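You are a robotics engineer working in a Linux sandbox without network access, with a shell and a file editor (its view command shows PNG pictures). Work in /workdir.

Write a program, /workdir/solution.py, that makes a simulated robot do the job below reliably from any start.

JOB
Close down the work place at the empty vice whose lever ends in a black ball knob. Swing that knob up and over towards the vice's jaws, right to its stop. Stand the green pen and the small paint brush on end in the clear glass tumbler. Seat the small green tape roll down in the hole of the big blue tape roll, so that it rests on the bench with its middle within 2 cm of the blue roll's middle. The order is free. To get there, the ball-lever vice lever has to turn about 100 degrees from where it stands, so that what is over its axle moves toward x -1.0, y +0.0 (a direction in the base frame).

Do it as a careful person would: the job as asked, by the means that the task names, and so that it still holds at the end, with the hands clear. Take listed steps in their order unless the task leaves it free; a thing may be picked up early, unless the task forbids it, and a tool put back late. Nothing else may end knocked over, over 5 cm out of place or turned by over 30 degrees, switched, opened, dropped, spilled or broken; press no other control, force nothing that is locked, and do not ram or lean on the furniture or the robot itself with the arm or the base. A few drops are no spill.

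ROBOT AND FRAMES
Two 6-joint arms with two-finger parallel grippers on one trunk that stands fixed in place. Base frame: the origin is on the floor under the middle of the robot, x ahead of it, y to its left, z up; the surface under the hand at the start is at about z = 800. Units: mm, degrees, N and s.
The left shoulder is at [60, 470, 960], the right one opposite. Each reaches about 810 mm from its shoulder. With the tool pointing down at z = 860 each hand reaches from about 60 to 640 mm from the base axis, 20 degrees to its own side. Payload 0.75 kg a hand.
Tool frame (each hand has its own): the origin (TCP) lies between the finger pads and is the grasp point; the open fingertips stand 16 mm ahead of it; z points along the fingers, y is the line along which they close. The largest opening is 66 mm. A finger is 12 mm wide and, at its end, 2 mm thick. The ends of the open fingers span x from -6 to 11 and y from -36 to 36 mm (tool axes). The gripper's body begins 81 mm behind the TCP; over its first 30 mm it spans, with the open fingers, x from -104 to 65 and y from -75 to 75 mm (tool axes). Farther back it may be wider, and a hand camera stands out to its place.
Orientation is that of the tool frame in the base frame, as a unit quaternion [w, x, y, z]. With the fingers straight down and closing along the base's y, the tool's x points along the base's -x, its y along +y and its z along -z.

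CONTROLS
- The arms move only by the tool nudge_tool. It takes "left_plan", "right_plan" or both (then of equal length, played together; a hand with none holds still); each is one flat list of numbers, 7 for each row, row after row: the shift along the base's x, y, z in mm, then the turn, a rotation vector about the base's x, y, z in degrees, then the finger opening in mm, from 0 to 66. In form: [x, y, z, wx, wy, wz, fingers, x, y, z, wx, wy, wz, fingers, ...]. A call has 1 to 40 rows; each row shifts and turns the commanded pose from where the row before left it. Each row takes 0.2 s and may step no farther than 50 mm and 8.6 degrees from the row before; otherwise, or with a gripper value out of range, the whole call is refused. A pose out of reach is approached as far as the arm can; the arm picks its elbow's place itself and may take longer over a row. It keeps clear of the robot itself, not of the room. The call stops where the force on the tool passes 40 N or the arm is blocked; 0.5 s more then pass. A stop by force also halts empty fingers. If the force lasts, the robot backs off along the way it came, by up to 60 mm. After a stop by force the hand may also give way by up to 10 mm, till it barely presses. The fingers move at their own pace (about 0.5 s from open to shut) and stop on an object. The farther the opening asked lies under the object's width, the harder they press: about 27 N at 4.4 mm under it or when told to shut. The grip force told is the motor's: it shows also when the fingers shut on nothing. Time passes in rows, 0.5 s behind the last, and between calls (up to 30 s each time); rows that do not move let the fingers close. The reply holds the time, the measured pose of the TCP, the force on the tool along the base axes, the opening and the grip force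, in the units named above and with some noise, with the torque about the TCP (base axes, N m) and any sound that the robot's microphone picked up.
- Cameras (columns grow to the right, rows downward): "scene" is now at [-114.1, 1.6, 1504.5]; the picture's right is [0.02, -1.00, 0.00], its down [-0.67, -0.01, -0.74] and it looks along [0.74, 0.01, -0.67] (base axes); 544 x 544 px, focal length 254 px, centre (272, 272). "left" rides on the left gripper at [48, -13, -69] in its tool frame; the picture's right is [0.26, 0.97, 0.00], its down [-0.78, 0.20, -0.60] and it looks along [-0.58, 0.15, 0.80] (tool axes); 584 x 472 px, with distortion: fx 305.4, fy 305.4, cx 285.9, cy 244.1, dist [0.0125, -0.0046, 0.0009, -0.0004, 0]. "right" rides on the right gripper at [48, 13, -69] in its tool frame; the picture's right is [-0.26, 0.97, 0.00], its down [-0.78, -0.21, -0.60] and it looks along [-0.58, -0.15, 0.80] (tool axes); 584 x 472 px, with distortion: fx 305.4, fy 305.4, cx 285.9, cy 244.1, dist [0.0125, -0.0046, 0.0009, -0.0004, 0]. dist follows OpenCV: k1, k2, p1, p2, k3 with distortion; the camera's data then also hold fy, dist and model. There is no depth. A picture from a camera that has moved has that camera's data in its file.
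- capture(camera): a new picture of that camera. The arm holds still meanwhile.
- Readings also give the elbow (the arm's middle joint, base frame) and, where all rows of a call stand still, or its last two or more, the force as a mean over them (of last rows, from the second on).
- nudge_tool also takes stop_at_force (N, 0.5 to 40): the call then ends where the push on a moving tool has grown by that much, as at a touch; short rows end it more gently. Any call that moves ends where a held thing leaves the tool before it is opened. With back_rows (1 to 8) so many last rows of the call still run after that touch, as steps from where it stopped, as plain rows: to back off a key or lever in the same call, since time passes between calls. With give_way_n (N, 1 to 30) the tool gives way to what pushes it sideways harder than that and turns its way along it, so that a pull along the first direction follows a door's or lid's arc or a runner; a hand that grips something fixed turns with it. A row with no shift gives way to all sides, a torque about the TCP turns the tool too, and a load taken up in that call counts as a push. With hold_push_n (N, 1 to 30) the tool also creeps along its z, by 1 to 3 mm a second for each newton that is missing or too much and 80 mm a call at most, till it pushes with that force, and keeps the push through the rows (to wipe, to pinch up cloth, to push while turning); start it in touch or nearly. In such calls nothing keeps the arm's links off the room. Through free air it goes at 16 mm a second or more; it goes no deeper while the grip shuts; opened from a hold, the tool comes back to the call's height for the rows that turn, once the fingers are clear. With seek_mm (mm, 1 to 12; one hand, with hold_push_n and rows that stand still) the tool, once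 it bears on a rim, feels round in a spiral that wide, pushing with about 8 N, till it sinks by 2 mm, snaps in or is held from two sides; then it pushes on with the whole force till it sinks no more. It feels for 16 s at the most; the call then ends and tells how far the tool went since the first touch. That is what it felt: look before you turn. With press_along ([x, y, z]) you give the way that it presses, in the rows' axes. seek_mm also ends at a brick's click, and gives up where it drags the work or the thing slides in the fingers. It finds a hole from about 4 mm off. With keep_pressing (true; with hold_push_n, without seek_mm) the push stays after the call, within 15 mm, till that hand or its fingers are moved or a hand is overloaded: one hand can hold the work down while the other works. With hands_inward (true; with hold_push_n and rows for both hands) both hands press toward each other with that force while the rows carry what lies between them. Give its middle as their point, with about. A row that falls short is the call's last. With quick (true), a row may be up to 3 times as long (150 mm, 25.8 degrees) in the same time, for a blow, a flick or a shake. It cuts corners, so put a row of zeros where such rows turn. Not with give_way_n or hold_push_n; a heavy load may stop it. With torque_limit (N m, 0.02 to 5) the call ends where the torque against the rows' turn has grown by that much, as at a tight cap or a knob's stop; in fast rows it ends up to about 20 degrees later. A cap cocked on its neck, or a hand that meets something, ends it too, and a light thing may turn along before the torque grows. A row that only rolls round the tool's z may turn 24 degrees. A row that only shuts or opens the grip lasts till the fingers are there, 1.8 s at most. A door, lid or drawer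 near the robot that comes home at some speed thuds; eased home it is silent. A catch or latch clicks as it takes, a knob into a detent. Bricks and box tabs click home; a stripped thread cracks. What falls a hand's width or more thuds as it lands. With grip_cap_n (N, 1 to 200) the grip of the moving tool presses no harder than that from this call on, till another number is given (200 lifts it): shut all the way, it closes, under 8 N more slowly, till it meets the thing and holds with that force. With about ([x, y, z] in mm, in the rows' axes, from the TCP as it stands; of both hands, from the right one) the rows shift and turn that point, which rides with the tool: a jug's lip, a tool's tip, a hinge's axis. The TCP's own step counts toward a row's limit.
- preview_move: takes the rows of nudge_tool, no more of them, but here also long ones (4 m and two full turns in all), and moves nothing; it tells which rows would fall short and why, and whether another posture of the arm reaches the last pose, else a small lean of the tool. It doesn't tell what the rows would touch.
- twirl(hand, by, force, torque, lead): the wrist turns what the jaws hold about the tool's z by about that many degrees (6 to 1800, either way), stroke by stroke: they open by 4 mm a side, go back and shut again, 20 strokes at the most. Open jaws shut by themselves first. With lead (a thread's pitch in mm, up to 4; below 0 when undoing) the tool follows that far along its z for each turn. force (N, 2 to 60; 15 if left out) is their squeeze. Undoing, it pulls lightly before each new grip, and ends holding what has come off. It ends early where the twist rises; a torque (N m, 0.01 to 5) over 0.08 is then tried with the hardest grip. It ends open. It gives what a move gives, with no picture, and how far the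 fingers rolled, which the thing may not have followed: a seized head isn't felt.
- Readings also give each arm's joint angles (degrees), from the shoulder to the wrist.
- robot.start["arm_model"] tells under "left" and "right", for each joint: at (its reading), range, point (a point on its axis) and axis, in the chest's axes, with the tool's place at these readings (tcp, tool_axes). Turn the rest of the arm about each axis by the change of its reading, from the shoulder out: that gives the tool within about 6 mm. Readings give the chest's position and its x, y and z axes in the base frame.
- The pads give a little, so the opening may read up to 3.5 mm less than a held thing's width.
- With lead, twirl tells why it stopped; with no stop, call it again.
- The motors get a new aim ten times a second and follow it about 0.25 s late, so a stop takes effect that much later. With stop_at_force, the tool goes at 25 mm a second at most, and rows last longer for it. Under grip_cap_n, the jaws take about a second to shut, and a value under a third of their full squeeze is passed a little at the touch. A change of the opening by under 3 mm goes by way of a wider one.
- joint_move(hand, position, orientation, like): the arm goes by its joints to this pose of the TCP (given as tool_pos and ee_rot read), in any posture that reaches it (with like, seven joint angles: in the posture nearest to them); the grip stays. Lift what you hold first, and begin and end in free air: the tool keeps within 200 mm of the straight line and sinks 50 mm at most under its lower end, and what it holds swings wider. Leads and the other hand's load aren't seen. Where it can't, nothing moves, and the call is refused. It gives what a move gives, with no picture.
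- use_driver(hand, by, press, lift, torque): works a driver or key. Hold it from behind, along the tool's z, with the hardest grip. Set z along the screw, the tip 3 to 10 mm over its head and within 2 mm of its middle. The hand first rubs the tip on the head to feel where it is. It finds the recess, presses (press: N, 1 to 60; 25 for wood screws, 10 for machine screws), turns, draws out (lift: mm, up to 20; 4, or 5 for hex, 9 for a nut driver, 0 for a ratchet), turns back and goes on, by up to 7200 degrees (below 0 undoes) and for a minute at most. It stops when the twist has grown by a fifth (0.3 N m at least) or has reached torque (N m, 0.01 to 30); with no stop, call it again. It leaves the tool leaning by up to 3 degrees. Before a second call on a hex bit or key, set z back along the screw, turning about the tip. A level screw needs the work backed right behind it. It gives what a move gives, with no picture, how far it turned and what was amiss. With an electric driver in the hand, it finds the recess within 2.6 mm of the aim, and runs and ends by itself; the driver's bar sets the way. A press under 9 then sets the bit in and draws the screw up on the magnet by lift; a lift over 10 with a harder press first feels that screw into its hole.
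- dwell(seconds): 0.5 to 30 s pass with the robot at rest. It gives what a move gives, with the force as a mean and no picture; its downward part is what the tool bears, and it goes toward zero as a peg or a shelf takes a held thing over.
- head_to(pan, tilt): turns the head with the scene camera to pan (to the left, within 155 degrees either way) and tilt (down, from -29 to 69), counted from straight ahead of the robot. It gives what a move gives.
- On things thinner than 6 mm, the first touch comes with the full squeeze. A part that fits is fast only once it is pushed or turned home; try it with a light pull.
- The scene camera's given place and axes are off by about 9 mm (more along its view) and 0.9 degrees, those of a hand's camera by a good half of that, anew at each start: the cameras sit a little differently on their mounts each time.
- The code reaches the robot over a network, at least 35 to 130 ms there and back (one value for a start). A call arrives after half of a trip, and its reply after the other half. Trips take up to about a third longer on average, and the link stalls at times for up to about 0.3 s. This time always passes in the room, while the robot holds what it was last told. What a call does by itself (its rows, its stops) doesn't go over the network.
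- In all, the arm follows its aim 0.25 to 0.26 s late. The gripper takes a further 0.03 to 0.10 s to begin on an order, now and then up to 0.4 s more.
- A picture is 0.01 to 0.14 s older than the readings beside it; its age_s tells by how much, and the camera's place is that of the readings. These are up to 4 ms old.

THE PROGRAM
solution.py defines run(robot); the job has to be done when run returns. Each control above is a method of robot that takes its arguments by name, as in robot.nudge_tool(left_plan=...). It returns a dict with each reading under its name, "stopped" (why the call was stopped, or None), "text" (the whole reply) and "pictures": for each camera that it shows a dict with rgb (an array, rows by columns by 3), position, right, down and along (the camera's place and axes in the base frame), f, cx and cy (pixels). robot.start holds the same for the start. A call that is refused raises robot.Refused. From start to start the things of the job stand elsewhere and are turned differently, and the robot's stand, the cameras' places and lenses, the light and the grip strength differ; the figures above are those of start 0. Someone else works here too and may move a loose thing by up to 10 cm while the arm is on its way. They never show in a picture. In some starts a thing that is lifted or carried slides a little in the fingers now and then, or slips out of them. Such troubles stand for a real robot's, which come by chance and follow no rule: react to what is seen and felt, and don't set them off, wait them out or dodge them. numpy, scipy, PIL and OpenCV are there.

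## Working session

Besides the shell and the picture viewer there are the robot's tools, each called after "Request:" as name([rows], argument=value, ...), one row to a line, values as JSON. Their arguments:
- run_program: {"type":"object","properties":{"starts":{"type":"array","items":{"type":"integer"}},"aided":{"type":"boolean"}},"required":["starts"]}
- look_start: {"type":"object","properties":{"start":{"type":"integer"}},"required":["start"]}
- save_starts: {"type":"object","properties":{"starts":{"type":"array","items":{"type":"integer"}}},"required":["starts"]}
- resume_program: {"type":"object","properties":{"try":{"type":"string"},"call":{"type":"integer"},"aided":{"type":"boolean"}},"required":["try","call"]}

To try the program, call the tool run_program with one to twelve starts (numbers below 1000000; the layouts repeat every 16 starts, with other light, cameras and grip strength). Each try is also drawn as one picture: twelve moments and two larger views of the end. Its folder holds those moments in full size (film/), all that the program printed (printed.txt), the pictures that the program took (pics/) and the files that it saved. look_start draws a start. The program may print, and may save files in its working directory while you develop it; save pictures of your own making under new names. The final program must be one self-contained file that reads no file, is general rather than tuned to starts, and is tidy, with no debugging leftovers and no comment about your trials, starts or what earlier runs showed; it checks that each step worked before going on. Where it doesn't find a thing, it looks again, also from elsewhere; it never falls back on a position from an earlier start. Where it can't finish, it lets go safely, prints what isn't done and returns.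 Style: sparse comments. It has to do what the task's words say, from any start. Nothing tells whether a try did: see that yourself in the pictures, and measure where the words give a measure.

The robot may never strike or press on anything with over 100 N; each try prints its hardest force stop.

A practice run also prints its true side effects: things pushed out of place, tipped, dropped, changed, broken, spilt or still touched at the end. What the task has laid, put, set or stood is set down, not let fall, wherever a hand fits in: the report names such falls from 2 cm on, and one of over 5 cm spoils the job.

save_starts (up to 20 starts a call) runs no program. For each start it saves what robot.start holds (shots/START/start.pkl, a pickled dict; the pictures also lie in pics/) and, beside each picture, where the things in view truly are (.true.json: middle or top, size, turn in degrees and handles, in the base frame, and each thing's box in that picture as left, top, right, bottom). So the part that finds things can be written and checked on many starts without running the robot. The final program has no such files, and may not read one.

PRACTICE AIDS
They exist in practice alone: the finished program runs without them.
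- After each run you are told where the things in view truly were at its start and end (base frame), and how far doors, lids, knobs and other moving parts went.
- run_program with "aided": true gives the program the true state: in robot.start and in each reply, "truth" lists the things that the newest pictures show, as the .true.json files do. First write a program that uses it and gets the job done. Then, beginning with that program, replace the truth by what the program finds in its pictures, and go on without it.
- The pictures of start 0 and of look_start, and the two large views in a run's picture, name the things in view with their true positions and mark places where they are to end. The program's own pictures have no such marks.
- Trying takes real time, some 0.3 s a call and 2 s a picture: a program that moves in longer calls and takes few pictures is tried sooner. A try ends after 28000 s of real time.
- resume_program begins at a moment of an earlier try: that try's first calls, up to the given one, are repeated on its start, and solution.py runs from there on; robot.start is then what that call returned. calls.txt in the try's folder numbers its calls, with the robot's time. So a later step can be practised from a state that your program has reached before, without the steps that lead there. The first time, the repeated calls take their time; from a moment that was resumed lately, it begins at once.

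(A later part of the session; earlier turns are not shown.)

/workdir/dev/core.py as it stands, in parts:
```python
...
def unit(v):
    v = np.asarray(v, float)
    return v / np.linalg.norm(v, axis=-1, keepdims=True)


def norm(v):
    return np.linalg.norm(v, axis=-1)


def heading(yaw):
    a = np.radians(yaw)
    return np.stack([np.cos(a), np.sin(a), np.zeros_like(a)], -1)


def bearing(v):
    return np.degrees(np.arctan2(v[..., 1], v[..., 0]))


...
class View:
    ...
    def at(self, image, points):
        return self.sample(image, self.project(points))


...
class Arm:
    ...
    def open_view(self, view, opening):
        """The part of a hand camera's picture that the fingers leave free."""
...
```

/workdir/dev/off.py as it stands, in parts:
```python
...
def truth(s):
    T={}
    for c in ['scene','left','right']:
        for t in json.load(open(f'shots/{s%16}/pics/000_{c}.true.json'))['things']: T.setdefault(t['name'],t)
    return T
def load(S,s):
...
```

```bash
cd /workdir; cat dev/p2.py; cat dev/p3.py; cat dev/survey0.py; cat dev/off.py dev/t.py
```

```text
# ---------------------------------------------------------------- pictures

FINGER = np.array([[x, y, z] for xs, ys, z in [((-6, 6), (0, 2), TIP), ((-25, 26), (0, 27), -40), ((-30, 20), (0, 27), -55)]
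                   for x in xs for y in ys], float)


class View:
    """A picture with the pose of its camera: origin C and axes R (right, down, along)."""

    def __init__(self, picture, arm=None):
        self.rgb = np.asarray(picture['rgb'], np.float32)
        self.f, self.centre = picture['f'], np.array([picture['cx'], picture['cy']])
        self.dist = np.array(picture.get('dist', np.zeros(5)), float)
        self.C = np.array(picture['position'], float)
        self.R = Rotation.from_matrix(np.c_[picture['right'], picture['down'], picture['along']]).as_matrix()
        self.told = self.C, self.R
        self.arm = arm
        self.free = np.ones(self.rgb.shape[:2], bool)
        r, g, b = np.moveaxis(cv2.GaussianBlur(self.rgb, (0, 0), 0.7), 2, 0)
        self.light = (r + g + b) / 3
        self.blue = (b - r) / (b + r + 25)
        self.green = (g - np.maximum(r, b)) / (g + 25)
        if arm:
            tool = self.R @ arm.mount[1].T
            self.q = arm.chain.solve(self.C - tool @ arm.mount[0], tool)
            self.opening = arm.opening
            self.place()

    def place(self):
        self.C, self.R = self.arm.camera(self.q)
        self.free = self.arm.open_view(self, self.opening)

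    def pixels(self, local):
        depth = np.maximum(local[..., 2], 1e-3)
        x, y = np.clip(local[..., 0] / depth, -9, 9), np.clip(local[..., 1] / depth, -9, 9)
        k1, k2, p1, p2, _ = self.dist
        r = np.minimum(x * x + y * y, 3)
        scale = 1 + k1 * r + k2 * r * r
        return self.centre + self.f * np.stack([x * scale + 2 * p1 * x * y + p2 * (r + 2 * x * x),
                                                y * scale + 2 * p2 * x * y + p1 * (r + 2 * y * y)], -1)

    def project(self, points):
        return self.pixels((points - self.C) @ self.R)

    def flat(self, pixels):
        scaled = ((np.asarray(pixels, float) - self.centre) / self.f).reshape(-1, 1, 2)
        return cv2.undistortPoints(scaled, np.eye(3), self.dist).reshape(-1, 2)

    def rays(self, pixels):
        flat = self.flat(pixels)
        return unit(np.c_[flat, np.ones(len(flat))] @ self.R.T)

    def onto(self, pixels, z):
        rays = self.rays(pixels)
        return self.C + rays * ((z - self.C[2]) / np.minimum(rays[:, 2], -1e-3))[:, None]

    def sample(self, image, pixels):
        """Values at the pixels; NaN outside the picture and behind the fingers."""
        shown = np.where(self.free, image, np.nan).astype(np.float32)
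        flat = pixels.reshape(-1, 2).astype(np.float32)
        flat = np.resize(flat, (len(flat) // 1024 + 1, 1024, 2))
        values = cv2.remap(shown, flat, None, cv2.INTER_LINEAR, borderValue=np.nan)
        return values.ravel()[:pixels.size // 2].reshape(pixels.shape[:-1])

    def at(self, image, points):
        return self.sample(image, self.project(points))


def finger_corners(views):
    """Pixels of the two fingertips' near corners, from pictures that differ only in the background."""
    finger = np.percentile([v.blue for v in views], 75, axis=0)
    limit = np.percentile(finger, 80) * 0.55
    labels, _ = ndimage.label(ndimage.binary_opening(finger < limit, iterations=1))
    corners = []
    for inward in (1, -1):
        rim = labels[200:, :3] if inward > 0 else labels[200:, -3:]
        rows, columns = np.nonzero(labels == np.bincount(rim[rim > 0]).argmax())
        own = inward * (columns - labels.shape[1] / 2) < 0
        rows, columns = rows[own], columns[own]
        best = np.argsort(rows - 0.7 * inward * columns)[:2]
        corners.append([columns[best].mean() + 0.5 * inward, rows[best].mean() - 1])
    return np.array(corners)


def match_features(views):
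    sift = cv2.SIFT_create(contrastThreshold=0.012, enable_precise_upscale=True)
    spots, marks = [], []
    for v in views:
        grey = cv2.cvtColor(v.rgb.astype(np.uint8), cv2.COLOR_RGB2GRAY)
        keys, d = sift.detectAndCompute(grey, ndimage.binary_erosion(v.free, iterations=4).astype(np.uint8))
        spots.append(v.flat([k.pt for k in keys]))
        marks.append(np.sqrt(d / d.sum(1, keepdims=True)))
    first = np.cumsum([0] + [len(s) for s in spots])
    links = []
    for i, j in zip(*np.triu_indices(len(views), 1)):
        alike = marks[i] @ marks[j].T
        best = alike.argmax(1)
        second, top = 1 - np.partition(alike, -2, axis=1)[:, -2:].T
        good = np.nonzero((alike.argmax(0)[best] == np.arange(len(best))) & (top < 0.6 * second))[0]
        links.append(np.c_[first[i] + good, first[j] + best[good]])
    return np.repeat(np.arange(len(views)), np.diff(first)), np.vstack(spots), np.vstack(links)


def meet(origins, rays, tolerance):
    """The point nearest to most of the rays, and by what angle each misses it."""
    across = np.eye(3) - rays[:, :, None] * rays[:, None, :]
    weight = np.ones(len(rays))
    for _ in range(5):
        M = across * weight[:, None, None]
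        point = np.linalg.solve(M.sum(0) + 1e-9 * np.eye(3), apply(M, origins).sum(0))
        miss = norm(unit(point - origins) - rays)
        weight = 1 / (1 + (2 * miss / tolerance) ** 2)
    return point, miss


def landmarks(views, owner, spots, links, tolerance):
    """Points seen in three or more views: their places, and (spot, point) for each sighting."""
    C, R = np.array([v.C for v in views])[owner], np.array([v.R for v in views])[owner]
    rays = unit(apply(R, np.c_[spots, np.ones(len(spots))]))
    a, b = links.T
    links = links[np.abs((unit(np.cross(rays[a], C[b] - C[a])) * rays[b]).sum(1)) < tolerance]
    graph = sparse.coo_matrix((np.ones(len(links)), links.T), shape=(len(spots),) * 2)
    group = sparse.csgraph.connected_components(graph, directed=False)[1]
    points, sightings = [], []
    for g in np.nonzero(np.bincount(group) >= 3)[0]:
        members = np.nonzero(group == g)[0]
        point, miss = meet(C[members], rays[members], tolerance)
        members = members[miss < tolerance]
        if len(set(owner[members])) >= 3 and np.ptp(rays[members], axis=0).max() > 0.15 \
                and abs(point[2] - BENCH - 110) < 160 and norm(point - C[members]).min() > 80:
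            sightings += [(m, len(points)) for m in members]
            points.append(point)
    if len(points) < 40:
        raise Trouble('too few landmarks to calibrate the arms')
    return np.array(points), np.array(sightings)


def calibrate(views, arms):
    """Bundle adjustment of each arm's joint offsets, footing and camera mount. Returns the landmarks."""
    corners = {}
    for arm in arms:
        own = [v for v in views if v.arm is arm]
        corners[arm] = own[0].flat(finger_corners(own))
        arm.error[12:15] = least_squares(lambda e: arm.corner_misfit(np.r_[e, 0, 0, 0], corners[arm]), np.zeros(3)).x
        for v in own:
            v.place()
    owner, spots, links = match_features(views)
    count, size = len(views), len(ERROR_SPREAD)
    spread = np.r_[np.tile(ERROR_SPREAD, len(arms)), np.concatenate([[0.4] * 3 + [0.1] * 3 if v.arm else [12] * 3 + [1] * 3 for v in views])]
    state = np.r_[np.concatenate([arm.error for arm in arms]), np.zeros(6 * count)]
    own_part = size * len(arms)

    def settle():
        """Poses the views from the state; returns how their poses change with it."""
        chain = np.c_[np.zeros((6 * count, own_part)), np.eye(6 * count)]
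        for k, arm in enumerate(arms):
            arm.error = state[size * k:size * (k + 1)].copy()
            index = [i for i, v in enumerate(views) if v.arm is arm]
            for i, slope in zip(index, arm.camera_slopes(np.array([views[i].q for i in index]))):
                chain[6 * i:6 * i + 6, size * k:size * (k + 1)] = slope
        for v, extra in zip(views, state[own_part:].reshape(-1, 6)):
            C, R = v.arm.camera(v.q) if v.arm else v.told
            v.C, v.R = C + extra[:3], turn(extra[3:]) @ R
        return sparse.csr_matrix(chain)

    for tolerance in (0.08, 0.05, 0.025, 0.012, 0.008):
        points, sightings = landmarks(views, owner, spots, links, tolerance)
        seen, which = sightings.T
        cam = owner[seen]
        columns = np.c_[6 * cam[:, None] + np.arange(6), 6 * count + 3 * which[:, None] + np.arange(3)]
        for _ in range(6):
            chain = settle()
            C, R = np.array([v.C for v in views])[cam], np.array([v.R for v in views])[cam]
            arm_of = points[which] - C
            local = apply(np.swapaxes(R, 1, 2), arm_of)
            flat = local[:, :2] / local[:, 2:]
            miss = flat - spots[seen]
            weight = 500 / np.sqrt(1 + (norm(miss) * 4 / tolerance) ** 2)
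            D = np.concatenate([np.tile(np.eye(2), (len(flat), 1, 1)), -flat[:, :, None]], 2)
            by_point = D @ np.swapaxes(R, 1, 2) * (weight / local[:, 2])[:, None, None]
            J = np.concatenate([-by_point, np.radians(by_point @ cross_matrix(arm_of)), by_point], 2)
            A = sparse.csr_matrix((J.ravel(), (np.repeat(np.arange(2 * len(J)), 9), np.repeat(columns, 2, 0).ravel())))
            A = A @ sparse.block_diag([chain, sparse.identity(points.size)])
            H, pull = np.diag(spread ** -2.0), state / spread ** 2
            for k, arm in enumerate(arms):
                part = slice(size * k + 12, size * (k + 1))
                misfit = arm.corner_misfit(state[part], corners[arm])
                slope = np.array([arm.corner_misfit(state[part] + 0.01 * e, corners[arm]) - misfit for e in np.eye(6)]) / 0.01
                H[part, part] += slope @ slope.T
                pull[part] += slope @ misfit
            H = A.T @ A + sparse.block_diag([H, 1e-4 * sparse.identity(points.size)])
            step = spsolve(H.tocsc(), A.T @ (miss * weight[:, None]).ravel() + np.r_[pull, np.zeros(points.size)])
            state = state - step[:len(state)]
            points = points - step[len(state):].reshape(-1, 3)
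    settle()
    for v in views:
        if v.arm:
            v.free = v.arm.open_view(v, v.opening)
    return points, np.bincount(which), np.bincount(cam), state[own_part:].reshape(-1, 6), np.median(norm(miss)) * 300


# Joint offsets, shift and tilt of the arm's foot, shift and tilt of its camera.
ERROR_SPREAD = np.array([1.5, 1, 1, 3, 3, 3, 3, 3, 3, 0.15, 0.15, 0.15, 6, 6, 6, 0.5, 0.5, 0.5])


class Arm:
    def __init__(self, robot, side):
        self.robot, self.side = robot, side
        self.sign = 1 if side == 'left' else -1
        self.reply = robot.start
        self.chain = Chain(robot.start['arm_model'][side], np.array(robot.start['chest position']))
        self.error = np.zeros(len(ERROR_SPREAD))
        p, R = self.chain.pose(self.q)
        camera = View(robot.start['pictures'][side])
        self.mount = R.T @ (camera.C - p), R.T @ camera.R

    @property
    def q(self):
        w, x, y, z = self.reply[self.side + '_ee_rot']
        return self.chain.solve(np.array(self.reply[self.side + '_tool_pos']), Rotation.from_quat([x, y, z, w]).as_matrix())

    @property
    def opening(self):
        return self.reply[self.side + '_opening']

    def pose(self, q=None, error=None):
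        """The true pose of the tool at these joint readings."""
        error = self.error if error is None else error
        p, R = self.chain.pose((self.q if q is None else q) + error[:6])
        foot, tilt = self.chain.points[1], turn(error[9:12])
        return (p - foot) @ tilt.T + foot + error[6:9], tilt @ R

    def solve(self, p, R):
        foot, tilt = self.chain.points[1], turn(self.error[9:12])
        return self.chain.solve((p - foot - self.error[6:9]) @ tilt + foot, tilt.T @ R) - self.error[:6]

    def lens(self, error=None):
        error = self.error[12:] if error is None else error
        return self.mount[0] + error[:3], turn(error[3:]) @ self.mount[1]

    def camera(self, q, error=None):
        error = self.error if error is None else error
        (p, R), (offset, axes) = self.pose(q, error), self.lens(error[12:])
        return p + R @ offset, R @ axes

    def camera_slopes(self, q):
        C, R = self.camera(q)
        changed = [self.camera(q, self.error + 0.01 * e) for e in np.eye(len(self.error))]
        return np.stack([np.c_[c - C, turn_of(r @ np.swapaxes(R, 1, 2))] for c, r in changed], -1) / 0.01

    def corner_misfit(self, error, corners):
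        offset, axes = self.lens(error)
        local = (np.array([[5, -OPEN / 2, TIP], [5, OPEN / 2, TIP]]) - offset) @ axes
        return 300 * (local[:, :2] / local[:, 2:] - corners).ravel()

    def open_view(self, view, opening):
        """The part of a hand camera's picture that the fingers leave free."""
        hidden = np.zeros(view.rgb.shape[:2], np.uint8)
        offset, axes = self.lens()
        for side in (-1, 1):
            local = ((FINGER + [0, opening / 2, 0]) * [1, side, 1] - offset) @ axes
            outline = cv2.convexHull(view.pixels(local).astype(np.int32))
            cv2.fillConvexPoly(hidden, outline, 1)
            cv2.polylines(hidden, [outline], True, 1, 7)
        return hidden == 0


class Arm:
    def __init__(self, robot, side):
        self.robot, self.side = robot, side
        self.sign = 1 if side == 'left' else -1
        self.chain = Chain(robot.start['arm_model'][side], np.array(robot.start['chest position']))
        self.reply = robot.start
        self.grip = OPEN
        self.band = np.array([0.17, 0.9, 0.55, 0.2, 0.35, 0.2])
        self.log = []
    def read(self):
        w, x, y, z = self.reply[self.side + '_ee_rot']
        return self.chain.solve(np.array(self.reply[self.side + '_tool_pos']), Rotation.from_quat([x, y, z, w]).as_matrix())
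    def sync(self, p, R):
        self.aim = self.chain.solve(p, R)
        x, y, z, w = Rotation.from_matrix(R).as_quat()
        self.reply = self.robot.joint_move(hand=self.side, position=p.tolist(), orientation=[w, x, y, z], like=np.insert(self.aim, 2, 0).tolist())
        self.log.append(('sync', self.aim, self.read(), self.read()))
    def go(self, p, R):
        q0 = self.read(); q1 = self.chain.solve(np.array(p, float), R)
        p0, R0 = self.chain.pose(q0 + np.linspace(0, 1, 30)[:, None] * (q1 - q0))
        need = max(norm(np.diff(p0, axis=0)).sum() / 38, norm(turn_of(R0[1:] @ np.swapaxes(R0[:-1], 1, 2))).sum() / 7)
        n = int(np.ceil(need)) + 1
        s = np.cumsum(np.r_[0.5, np.ones(n - 1), 0.5, 0.15]); s /= s[-1]
        path = q0 + s[:, None] * (q1 - q0) + self.band * np.clip((q1 - q0) / 0.1, -1, 1)
        P, RR = self.chain.pose(np.vstack([self.aim, path, path[-1]]))
        rows = np.c_[np.diff(P, axis=0), turn_of(RR[1:] @ np.swapaxes(RR[:-1], 1, 2)), np.full(len(P) - 1, self.grip)]
        self.reply = self.robot.nudge_tool(**{self.side + '_plan': rows.ravel().tolist()})
        self.aim = path[-1]
        self.log.append(('go', self.aim, q0, self.read(), q1, self.reply['stopped']))

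SURVEY = [(270, 470, 1070, 0, 0), (270, 340, 1060, 0, -10), (270, 210, 1060, -10, 0), (270, 80, 1060, -25, 5), (330, -10, 1080, -50, 30),
          (400, 110, 1060, -20, 5), (380, 180, 1070, -110, 0), (410, 250, 1060, 0, 0), (360, 250, 1060, 70, 0), (410, 380, 1070, 10, -5), (400, 500, 1070, -10, 0), (330, 400, 1080, -50, 25)]
def run(robot):
    import pickle, time
    t=time.time()
    arms = [Arm(robot, s) for s in ('left', 'right')]
    for a in arms: a.sync(np.array([260., 480 * a.sign, 1150]), DOWN)
    robot.head_to(pan=0, tilt=45)
    log = [dict(side='scene', pic=robot.capture(camera='scene')['pictures']['scene']) for _ in range(2)]
    for a in arms:
        for x, y, z, yaw, pitch in SURVEY:
            a.go([x, y * a.sign, z], attitude(yaw * a.sign, pitch))
            log.append(dict(side=a.side, pic=robot.capture(camera=a.side)['pictures'][a.side], read={k: v for k, v in a.reply.items() if k != 'text'}))
        a.go([260., 480 * a.sign, 1150], DOWN)
    pickle.dump(dict(log=log, moves={a.side: a.log for a in arms}, start=robot.start), open('log.pkl', 'wb'))
    print(time.time()-t)
import pickle,numpy as np,json,sys,time,os
import cv2
np.set_printoptions(precision=2,suppress=True,linewidth=200)
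def truth(s):
    T={}
    for c in ['scene','left','right']:
        for t in json.load(open(f'shots/{s%16}/pics/000_{c}.true.json'))['things']: T.setdefault(t['name'],t)
    return T
def load(S,s):
    d=pickle.load(open(f'runs/006_start{s}/log.pkl','rb'))
    class R: start=d['start']
    arms={k:S.Arm(R,k) for k in ['left','right']}
    pic=dict(d['log'][0]['pic']); pic['rgb']=(d['log'][0]['pic']['rgb'].astype(float)+d['log'][1]['pic']['rgb'])/2
    views=[S.View(pic)]
    for e in d['log'][2:]:
        arms[e['side']].reply=e['read']; views.append(S.View(e['pic'],arms[e['side']]))
    return views,list(arms.values())
from off import *
import core as S
for s in map(int,sys.argv[1:]):
    views,arms=load(S,s); t=time.time()
    P,n,nc,extra,med=S.calibrate(views,arms)
    print(s,len(P),'t %.1f'%(time.time()-t),'med %.2f'%med,nc,'extra',extra[1:].std(0),'scene',extra[0])
    for a in arms: print('   ',a.error)
    z=P[:,2]; print('   zhist',np.histogram(z,np.arange(790,815,1))[0])
    pickle.dump(([(v.C,v.R) for v in views],[a.error for a in arms],P,n),open(f'dev/cal{s}.pkl','wb'))
ims=[]
for v in [views[3],views[15]]:
    im=v.rgb[...,::-1].copy(); im[~v.free]+=[0,0,90]; ims.append(im)
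cv2.imwrite('dev/a.png',np.hstack(ims))
```

View /workdir/start0/pics/000_scene.png

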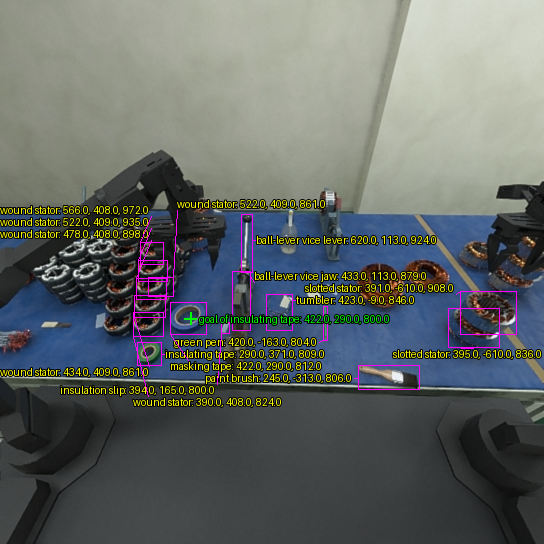

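```bash
cd /workdir; cat dev/sheet.py; ls runs/006_start1 runs/006_start1/pics | head -70 | tr '\n' ' '; C=5 W=1900 python3 dev/sheet.py dev/a.png $(ls runs/006_start3/pics/*.png | grep -v '/000_' | sed -n '2,26p'); python3 - <<'E'
import json
for t in json.load(open('shots/3/pics/000_scene.true.json'))['things']: print({k:v for k,v in t.items() if k!='box'})
E
```

```text
import sys,glob,cv2,numpy as np,os
def sheet(files,out,cols=4,w=440):
    ims=[]
    for f in files:
        im=cv2.imread(f); h=int(w*472/584)
        im=cv2.resize(im,(w,h),interpolation=cv2.INTER_AREA)
        cv2.putText(im,os.path.basename(f)[:-4],(5,h-8),0,0.55,(0,255,255),2); ims.append(im)
    while len(ims)%cols: ims.append(np.zeros_like(ims[0]))
    cv2.imwrite(out,np.vstack([np.hstack(ims[i:i+cols]) for i in range(0,len(ims),cols)]))
if __name__=='__main__':
    cols=int(os.environ.get('C',4)); w=int(os.environ.get('W',440))
    sheet(sys.argv[2:],sys.argv[1],cols,w)
runs/006_start1: calls.txt film film.png log.pkl pics printed.txt solution.py  runs/006_start1/pics: 000_left.json 000_left.png 000_right.json 000_right.png 000_scene.json 000_scene.png 005_scene.json 005_scene.png 006_scene.json 006_scene.png 008_left.json 008_left.png 010_left.json 010_left.png 013_left.json 013_left.png 015_left.json 015_left.png 017_left.json 017_left.png 020_left.json 020_left.png 023_left.json 023_left.png 025_left.json 025_left.png 028_left.json 028_left.png 030_left.json 030_left.png 033_left.json 033_left.png 035_left.json 035_left.png 039_right.json 039_right.png 041_right.json 041_right.png 044_right.json 044_right.png 046_right.json 046_right.png 048_right.json 048_right.png 051_right.json 051_right.png 054_right.json 054_right.png 056_right.json 056_right.png 059_right.json 059_right.png 061_right.json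 061_right.png 064_right.json 064_right.png 066_right.json 066_right.png {'name': 'ball-lever vice lever', 'centre': [620.0, 113.0, 924.0], 'handles': [[698.0, 113.0, 978.0]], 'moves': 'turns', 'axis': [0.0, 1.0, 0.0], 'pivot': [573.0, 113.0, 889.0], 'now': 100.0, 'shut_open': [0.0, 100.0]}
{'name': 'green pen', 'centre': [419.0, -120.0, 804.0], 'size': [136.0, 9.0, 8.0], 'yaw': 29.0, 'tilt': 0, 'foot_top_z': [800.0, 808.0]}
{'name': 'tumbler', 'centre': [294.0, -99.0, 846.0], 'size': [80.0, 78.0, 92.0], 'yaw': 12.0, 'tilt': 0, 'foot_top_z': [800.0, 892.0]}
{'name': 'paint brush', 'centre': [271.0, -269.0, 806.0], 'size': [154.0, 36.0, 12.0], 'yaw': 73.0, 'tilt': 0, 'foot_top_z': [800.0, 812.0], 'handles': [[258.0, -312.0, 805.0]]}
{'name': 'insulating tape', 'centre': [254.0, 438.0, 809.0], 'size': [62.0, 62.0, 19.0], 'yaw': -168.0, 'tilt': 0, 'foot_top_z': [800.0, 819.0]}
{'name': 'ball-lever vice jaw', 'centre': [433.0, 113.0, 879.0], 'moves': 'slides', 'axis': [-1.0, 0.0, 0.0], 'now': -12.0, 'shut_open': [-14.0, 2.0]}
{'name': 'masking tape', 'centre': [261.0, 236.0, 812.0], 'size': [112.0, 112.0, 25.0], 'yaw': 180.0, 'tilt': 0, 'foot_top_z': [800.0, 825.0]}
{'name': 'insulation slip', 'centre': [394.0, 165.0, 800.0], 'size': [40.0, 16.0, 1.0], 'yaw': 170.0, 'tilt': 0, 'foot_top_z': [800.0, 801.0]}
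{'name': 'wound stator', 'centre': [478.0, 408.0, 898.0], 'size': [85.0, 85.0, 49.0], 'yaw': -179.0, 'tilt': 0, 'foot_top_z': [874.0, 923.0]}
{'name': 'wound stator', 'centre': [522.0, 409.0, 935.0], 'size': [85.0, 85.0, 49.0], 'yaw': 91.0, 'tilt': 0, 'foot_top_z': [911.0, 960.0]}
{'name': 'wound stator', 'centre': [434.0, 409.0, 861.0], 'size': [85.0, 85.0, 49.0], 'yaw': 179.0, 'tilt': 0, 'foot_top_z': [837.0, 886.0]}
{'name': 'wound stator', 'centre': [566.0, 408.0, 972.0], 'size': [85.0, 85.0, 49.0], 'yaw': -90.0, 'tilt': 0, 'foot_top_z': [948.0, 997.0]}
{'name': 'wound stator', 'centre': [390.0, 408.0, 824.0], 'size': [85.0, 85.0, 49.0], 'yaw': -89.0, 'tilt': 0, 'foot_top_z': [800.0, 849.0]}
{'name': 'wound stator', 'centre': [522.0, 409.0, 861.0], 'size': [85.0, 85.0, 49.0], 'yaw': 178.0, 'tilt': 0, 'foot_top_z': [837.0, 886.0]}
{'name': 'wound stator', 'centre': [566.0, 407.0, 898.0], 'size': [85.0, 85.0, 49.0], 'yaw': 90.0, 'tilt': 0, 'foot_top_z': [874.0, 923.0]}
{'name': 'wound stator', 'centre': [478.0, 407.0, 824.0], 'size': [85.0, 85.0, 49.0], 'yaw': 179.0, 'tilt': 0, 'foot_top_z': [800.0, 849.0]}
```

View /workdir/dev/a.png

```text
read_image /workdir/dev/a.png failed: ret.returncode=1, ret.stderr=b'convert: the picture is 9500x7675 pixels; each side may be at most 4096\n'
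```

```bash
cd /workdir; C=6 W=330 python3 dev/sheet.py dev/a.png $(ls runs/006_start3/pics/*.png | grep -v '/000_' | sed -n '3,26p')
```

```text
(no output)
```

View /workdir/dev/a.png

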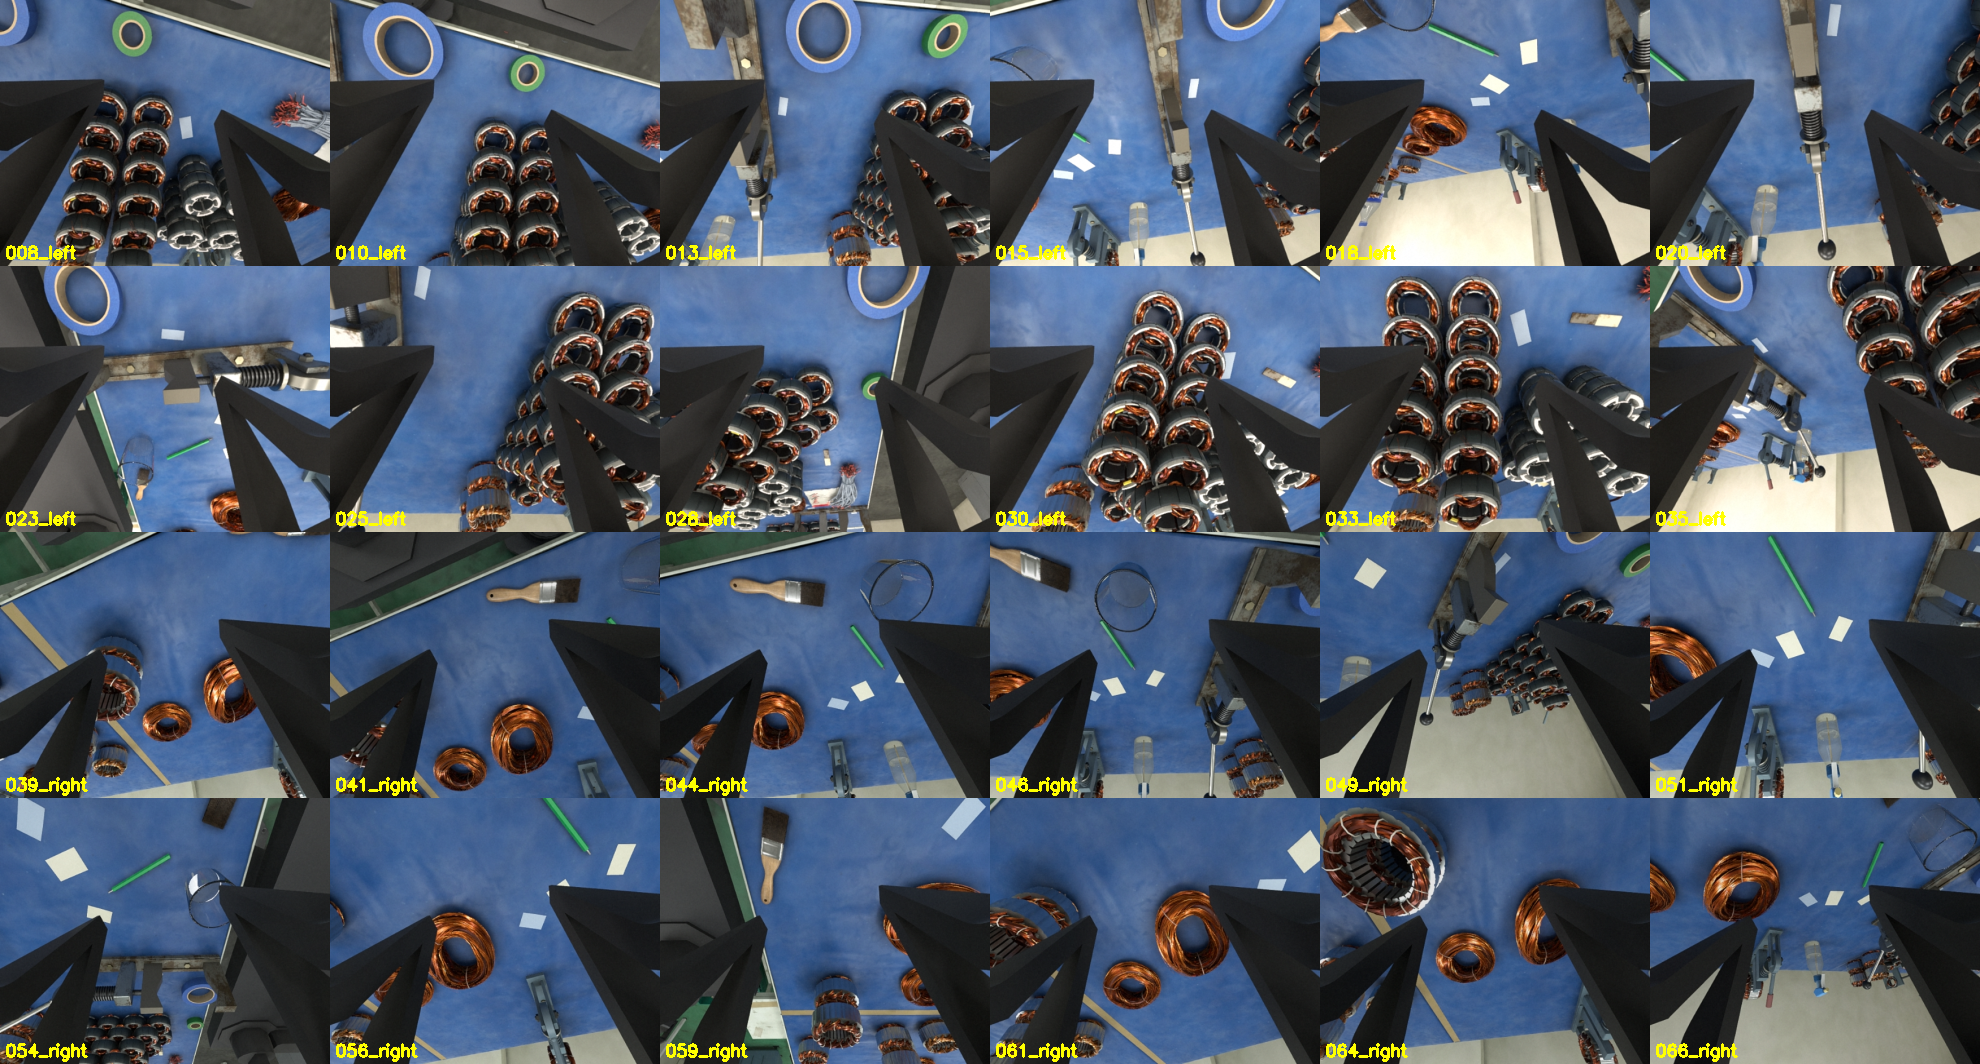

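```bash
cd /workdir; cat >> dev/off.py <<'E'
def loadcal(S,s):
    views,arms=load(S,s)
    poses,errs,P,n=pickle.load(open(f'dev/cal{s}.pkl','rb'))
    for a,e in zip(arms,errs): a.error=e
    for v,(C,R) in zip(views,poses):
        v.C,v.R=C,R
        if v.arm: v.free=v.arm.open_view(v,v.opening)
    return views,arms
E
cat > dev/crop.py <<'E'
from off import *
import core as S
rows=[]
for s in [1,3,5,8]:
    views,arms=loadcal(S,s); T=truth(s); row=[]
    for name,z,hw,hh in [('paint brush',807,90,45),('green pen',804,80,45),('insulating tape',819,45,45),('tumbler',892,50,45),('masking tape',825,62,45)]:
        if name not in T: row.append(np.zeros((hh*6,hw*6,3)));continue
        t=T[name]; c=np.r_[t['centre'][:2],z]
        if 'handles' in t: yaw=S.bearing(c-np.array(t['handles'][0]))
        else: yaw=t['yaw']
        u,w=np.meshgrid(np.arange(-hw,hw,1/3),np.arange(-hh,hh,1/3))
        P=c+u[...,None]*S.heading(yaw)-w[...,None]*S.heading(yaw+90)
        best=None
        for v in views[1:]:
            im=np.stack([v.at(v.rgb[...,k],P) for k in (2,1,0)],-1)
            q=np.isfinite(im).mean()**3*S.unit(v.C-c)[2]**2/S.norm(v.C-c)
            if best is None or q>best[0]: best=q,im
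        im=np.nan_to_num(best[1]).copy()
        for k in range(0,im.shape[1],30): im[-8:,k]=255
        im[im.shape[0]//2,:8]=255; im[:8,im.shape[1]//2]=255
        row.append(im)
    rows.append(np.hstack(row))
cv2.imwrite('dev/a.png',np.vstack(rows))
E
python3 dev/crop.py
```

```text
[ WARN:0@7.686] global loadsave.cpp:1063 imwrite_ Unsupported depth image for selected encoder is fallbacked to CV_8U.
```

View /workdir/dev/a.png

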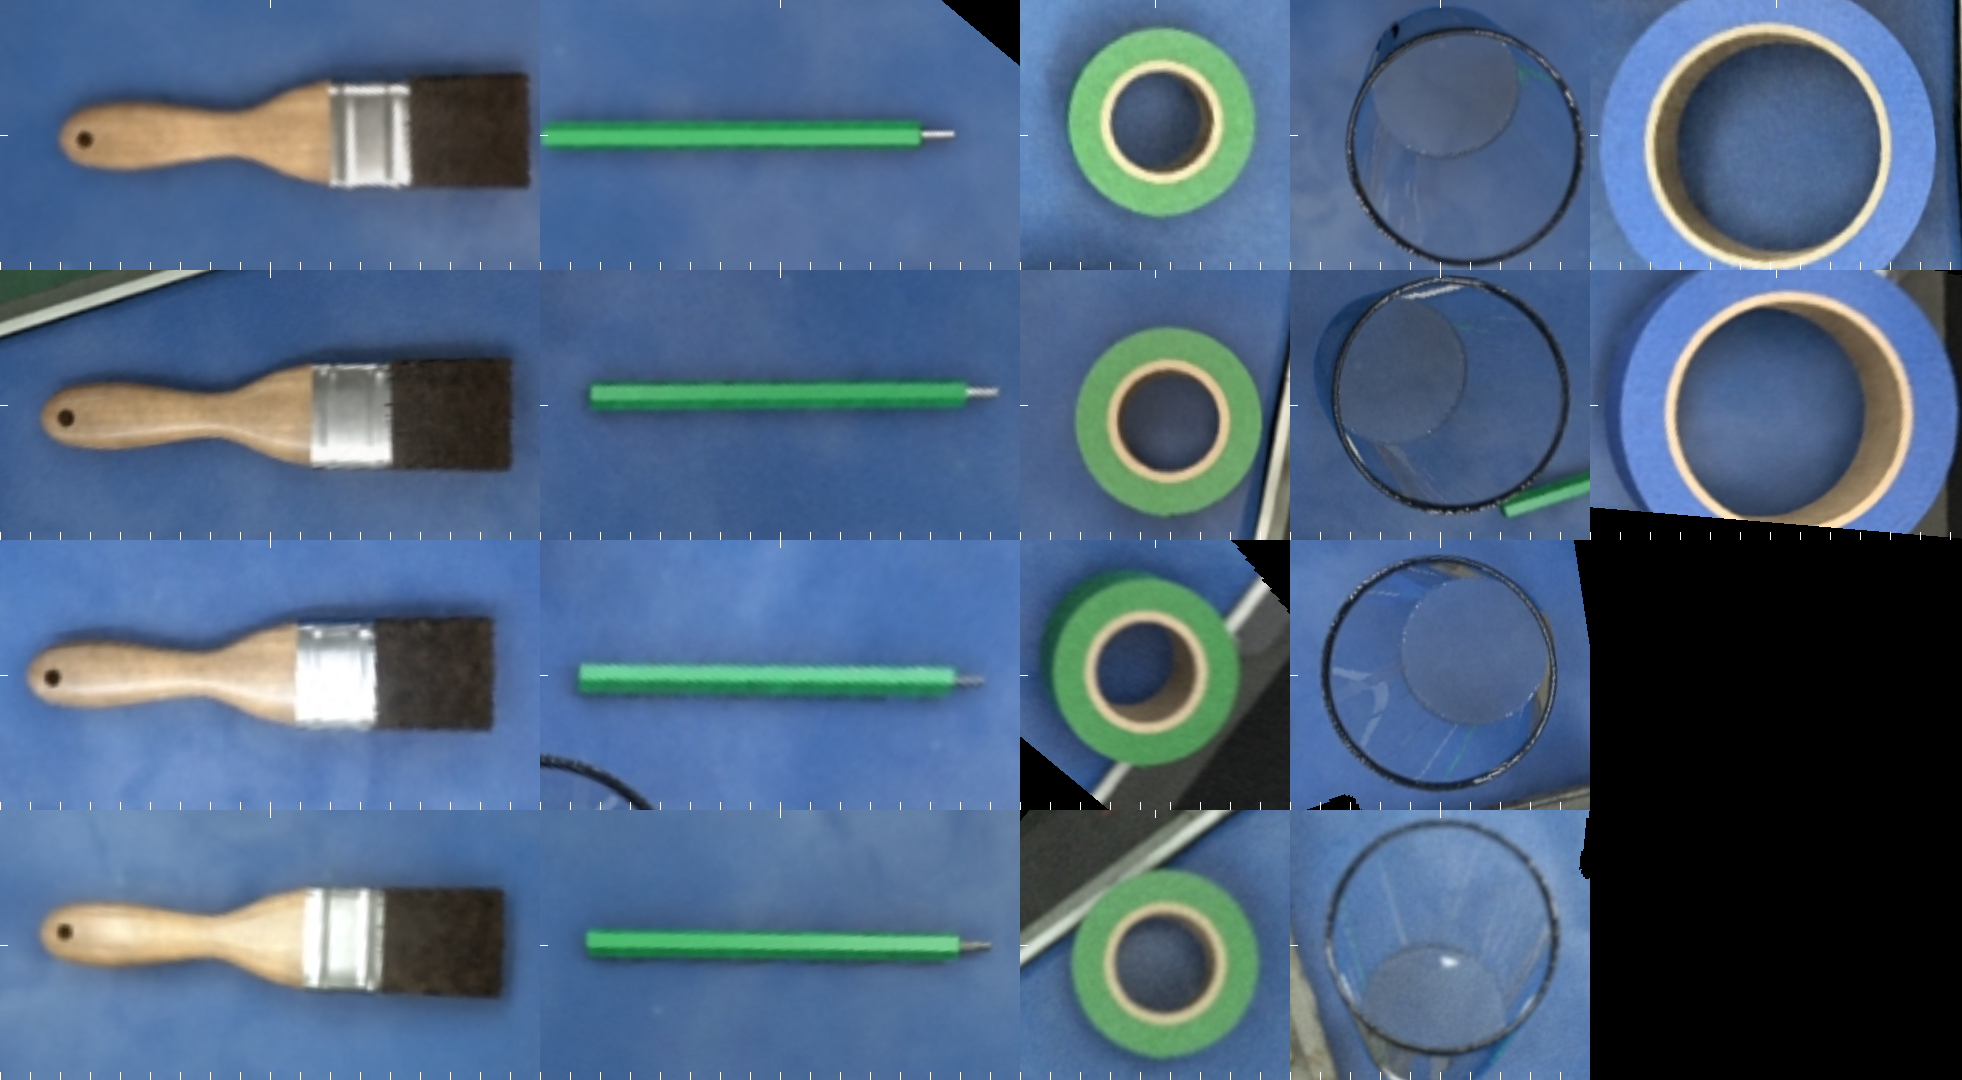

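```bash
cd /workdir; cat > dev/feat.py <<'E'
from off import *
import core as S
for s in range(1,13):
    views,arms=loadcal(S,s); out=[]
    for sel in (views[:1],views[1:13],views[13:]):
        px=np.vstack([v.rgb[v.free&(v.blue>0.15)][::20] for v in sel])
        m=np.median(px,0); per=[np.median(v.rgb[v.free&(v.blue>0.15)].mean(1)) for v in sel]
        bl=np.concatenate([v.blue[v.free&(v.blue>0.1)][::20] for v in sel])
        out.append('%s %3d-%3d b%s'%(m.astype(int),min(per),max(per),np.percentile(bl,[5,50,95])))
    print(s,' | '.join(out))
E
python3 dev/feat.py
```

```text
1 [ 71 103 151] 108-108 b[0.16 0.3  0.38] | [ 86 122 171] 109-141 b[0.17 0.3  0.37] | [ 77 108 156] 106-124 b[0.2  0.3  0.37]
2 [ 68  99 144] 103-103 b[0.15 0.31 0.38] | [ 81 115 160]  84-128 b[0.15 0.29 0.36] | [ 62  94 139]  90-112 b[0.18 0.33 0.4 ]
3 [ 61  93 142]  99- 99 b[0.12 0.32 0.4 ] | [ 87 118 165] 114-134 b[0.16 0.28 0.35] | [ 63  92 138]  88-107 b[0.21 0.33 0.39]
4 [ 55  85 132]  91- 91 b[0.13 0.34 0.42] | [ 76 112 164] 107-130 b[0.16 0.32 0.39] | [ 71 105 160] 102-129 b[0.21 0.34 0.4 ]
5 [ 61 102 165] 109-109 b[0.1  0.12 0.45] | [ 80 115 169]  78-134 b[0.14 0.31 0.39] | [ 73 111 170] 103-124 b[0.16 0.35 0.42]
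6 [ 52  74 106]  77- 77 b[0.16 0.28 0.35] | [ 78 109 151] 101-124 b[0.16 0.28 0.35] | [ 71 100 142]  99-115 b[0.2  0.29 0.35]
7 [ 65  94 142] 100-100 b[0.15 0.31 0.39] | [ 76 107 156] 102-126 b[0.16 0.3  0.38] | [ 56  83 128]  77- 95 b[0.19 0.34 0.4 ]
8 [ 68 102 153] 107-107 b[0.14 0.32 0.4 ] | [ 72 105 149]  96-128 b[0.16 0.31 0.38] | [ 73 108 155] 103-118 b[0.22 0.32 0.38]
9 [ 58  82 124]  87- 87 b[0.15 0.29 0.37] | [ 84 118 170] 100-138 b[0.17 0.3  0.38] | [ 82 115 166] 111-127 b[0.21 0.3  0.36]
10 [ 62  96 149] 102-102 b[0.12 0.33 0.42] | [ 80 123 183]  82-146 b[0.12 0.34 0.42] | [ 87 132 200] 119-149 b[0.16 0.35 0.42]
11 [ 64  91 129]  95- 95 b[0.14 0.29 0.36] | [ 76 110 154]  76-124 b[0.15 0.3  0.37] | [ 72 101 145]  95-112 b[0.18 0.29 0.36]
12 [ 64  88 129]  93- 93 b[0.15 0.28 0.36] | [ 80 116 164]  83-135 b[0.15 0.3  0.38] | [ 78 114 169] 104-130 b[0.19 0.33 0.39]
```

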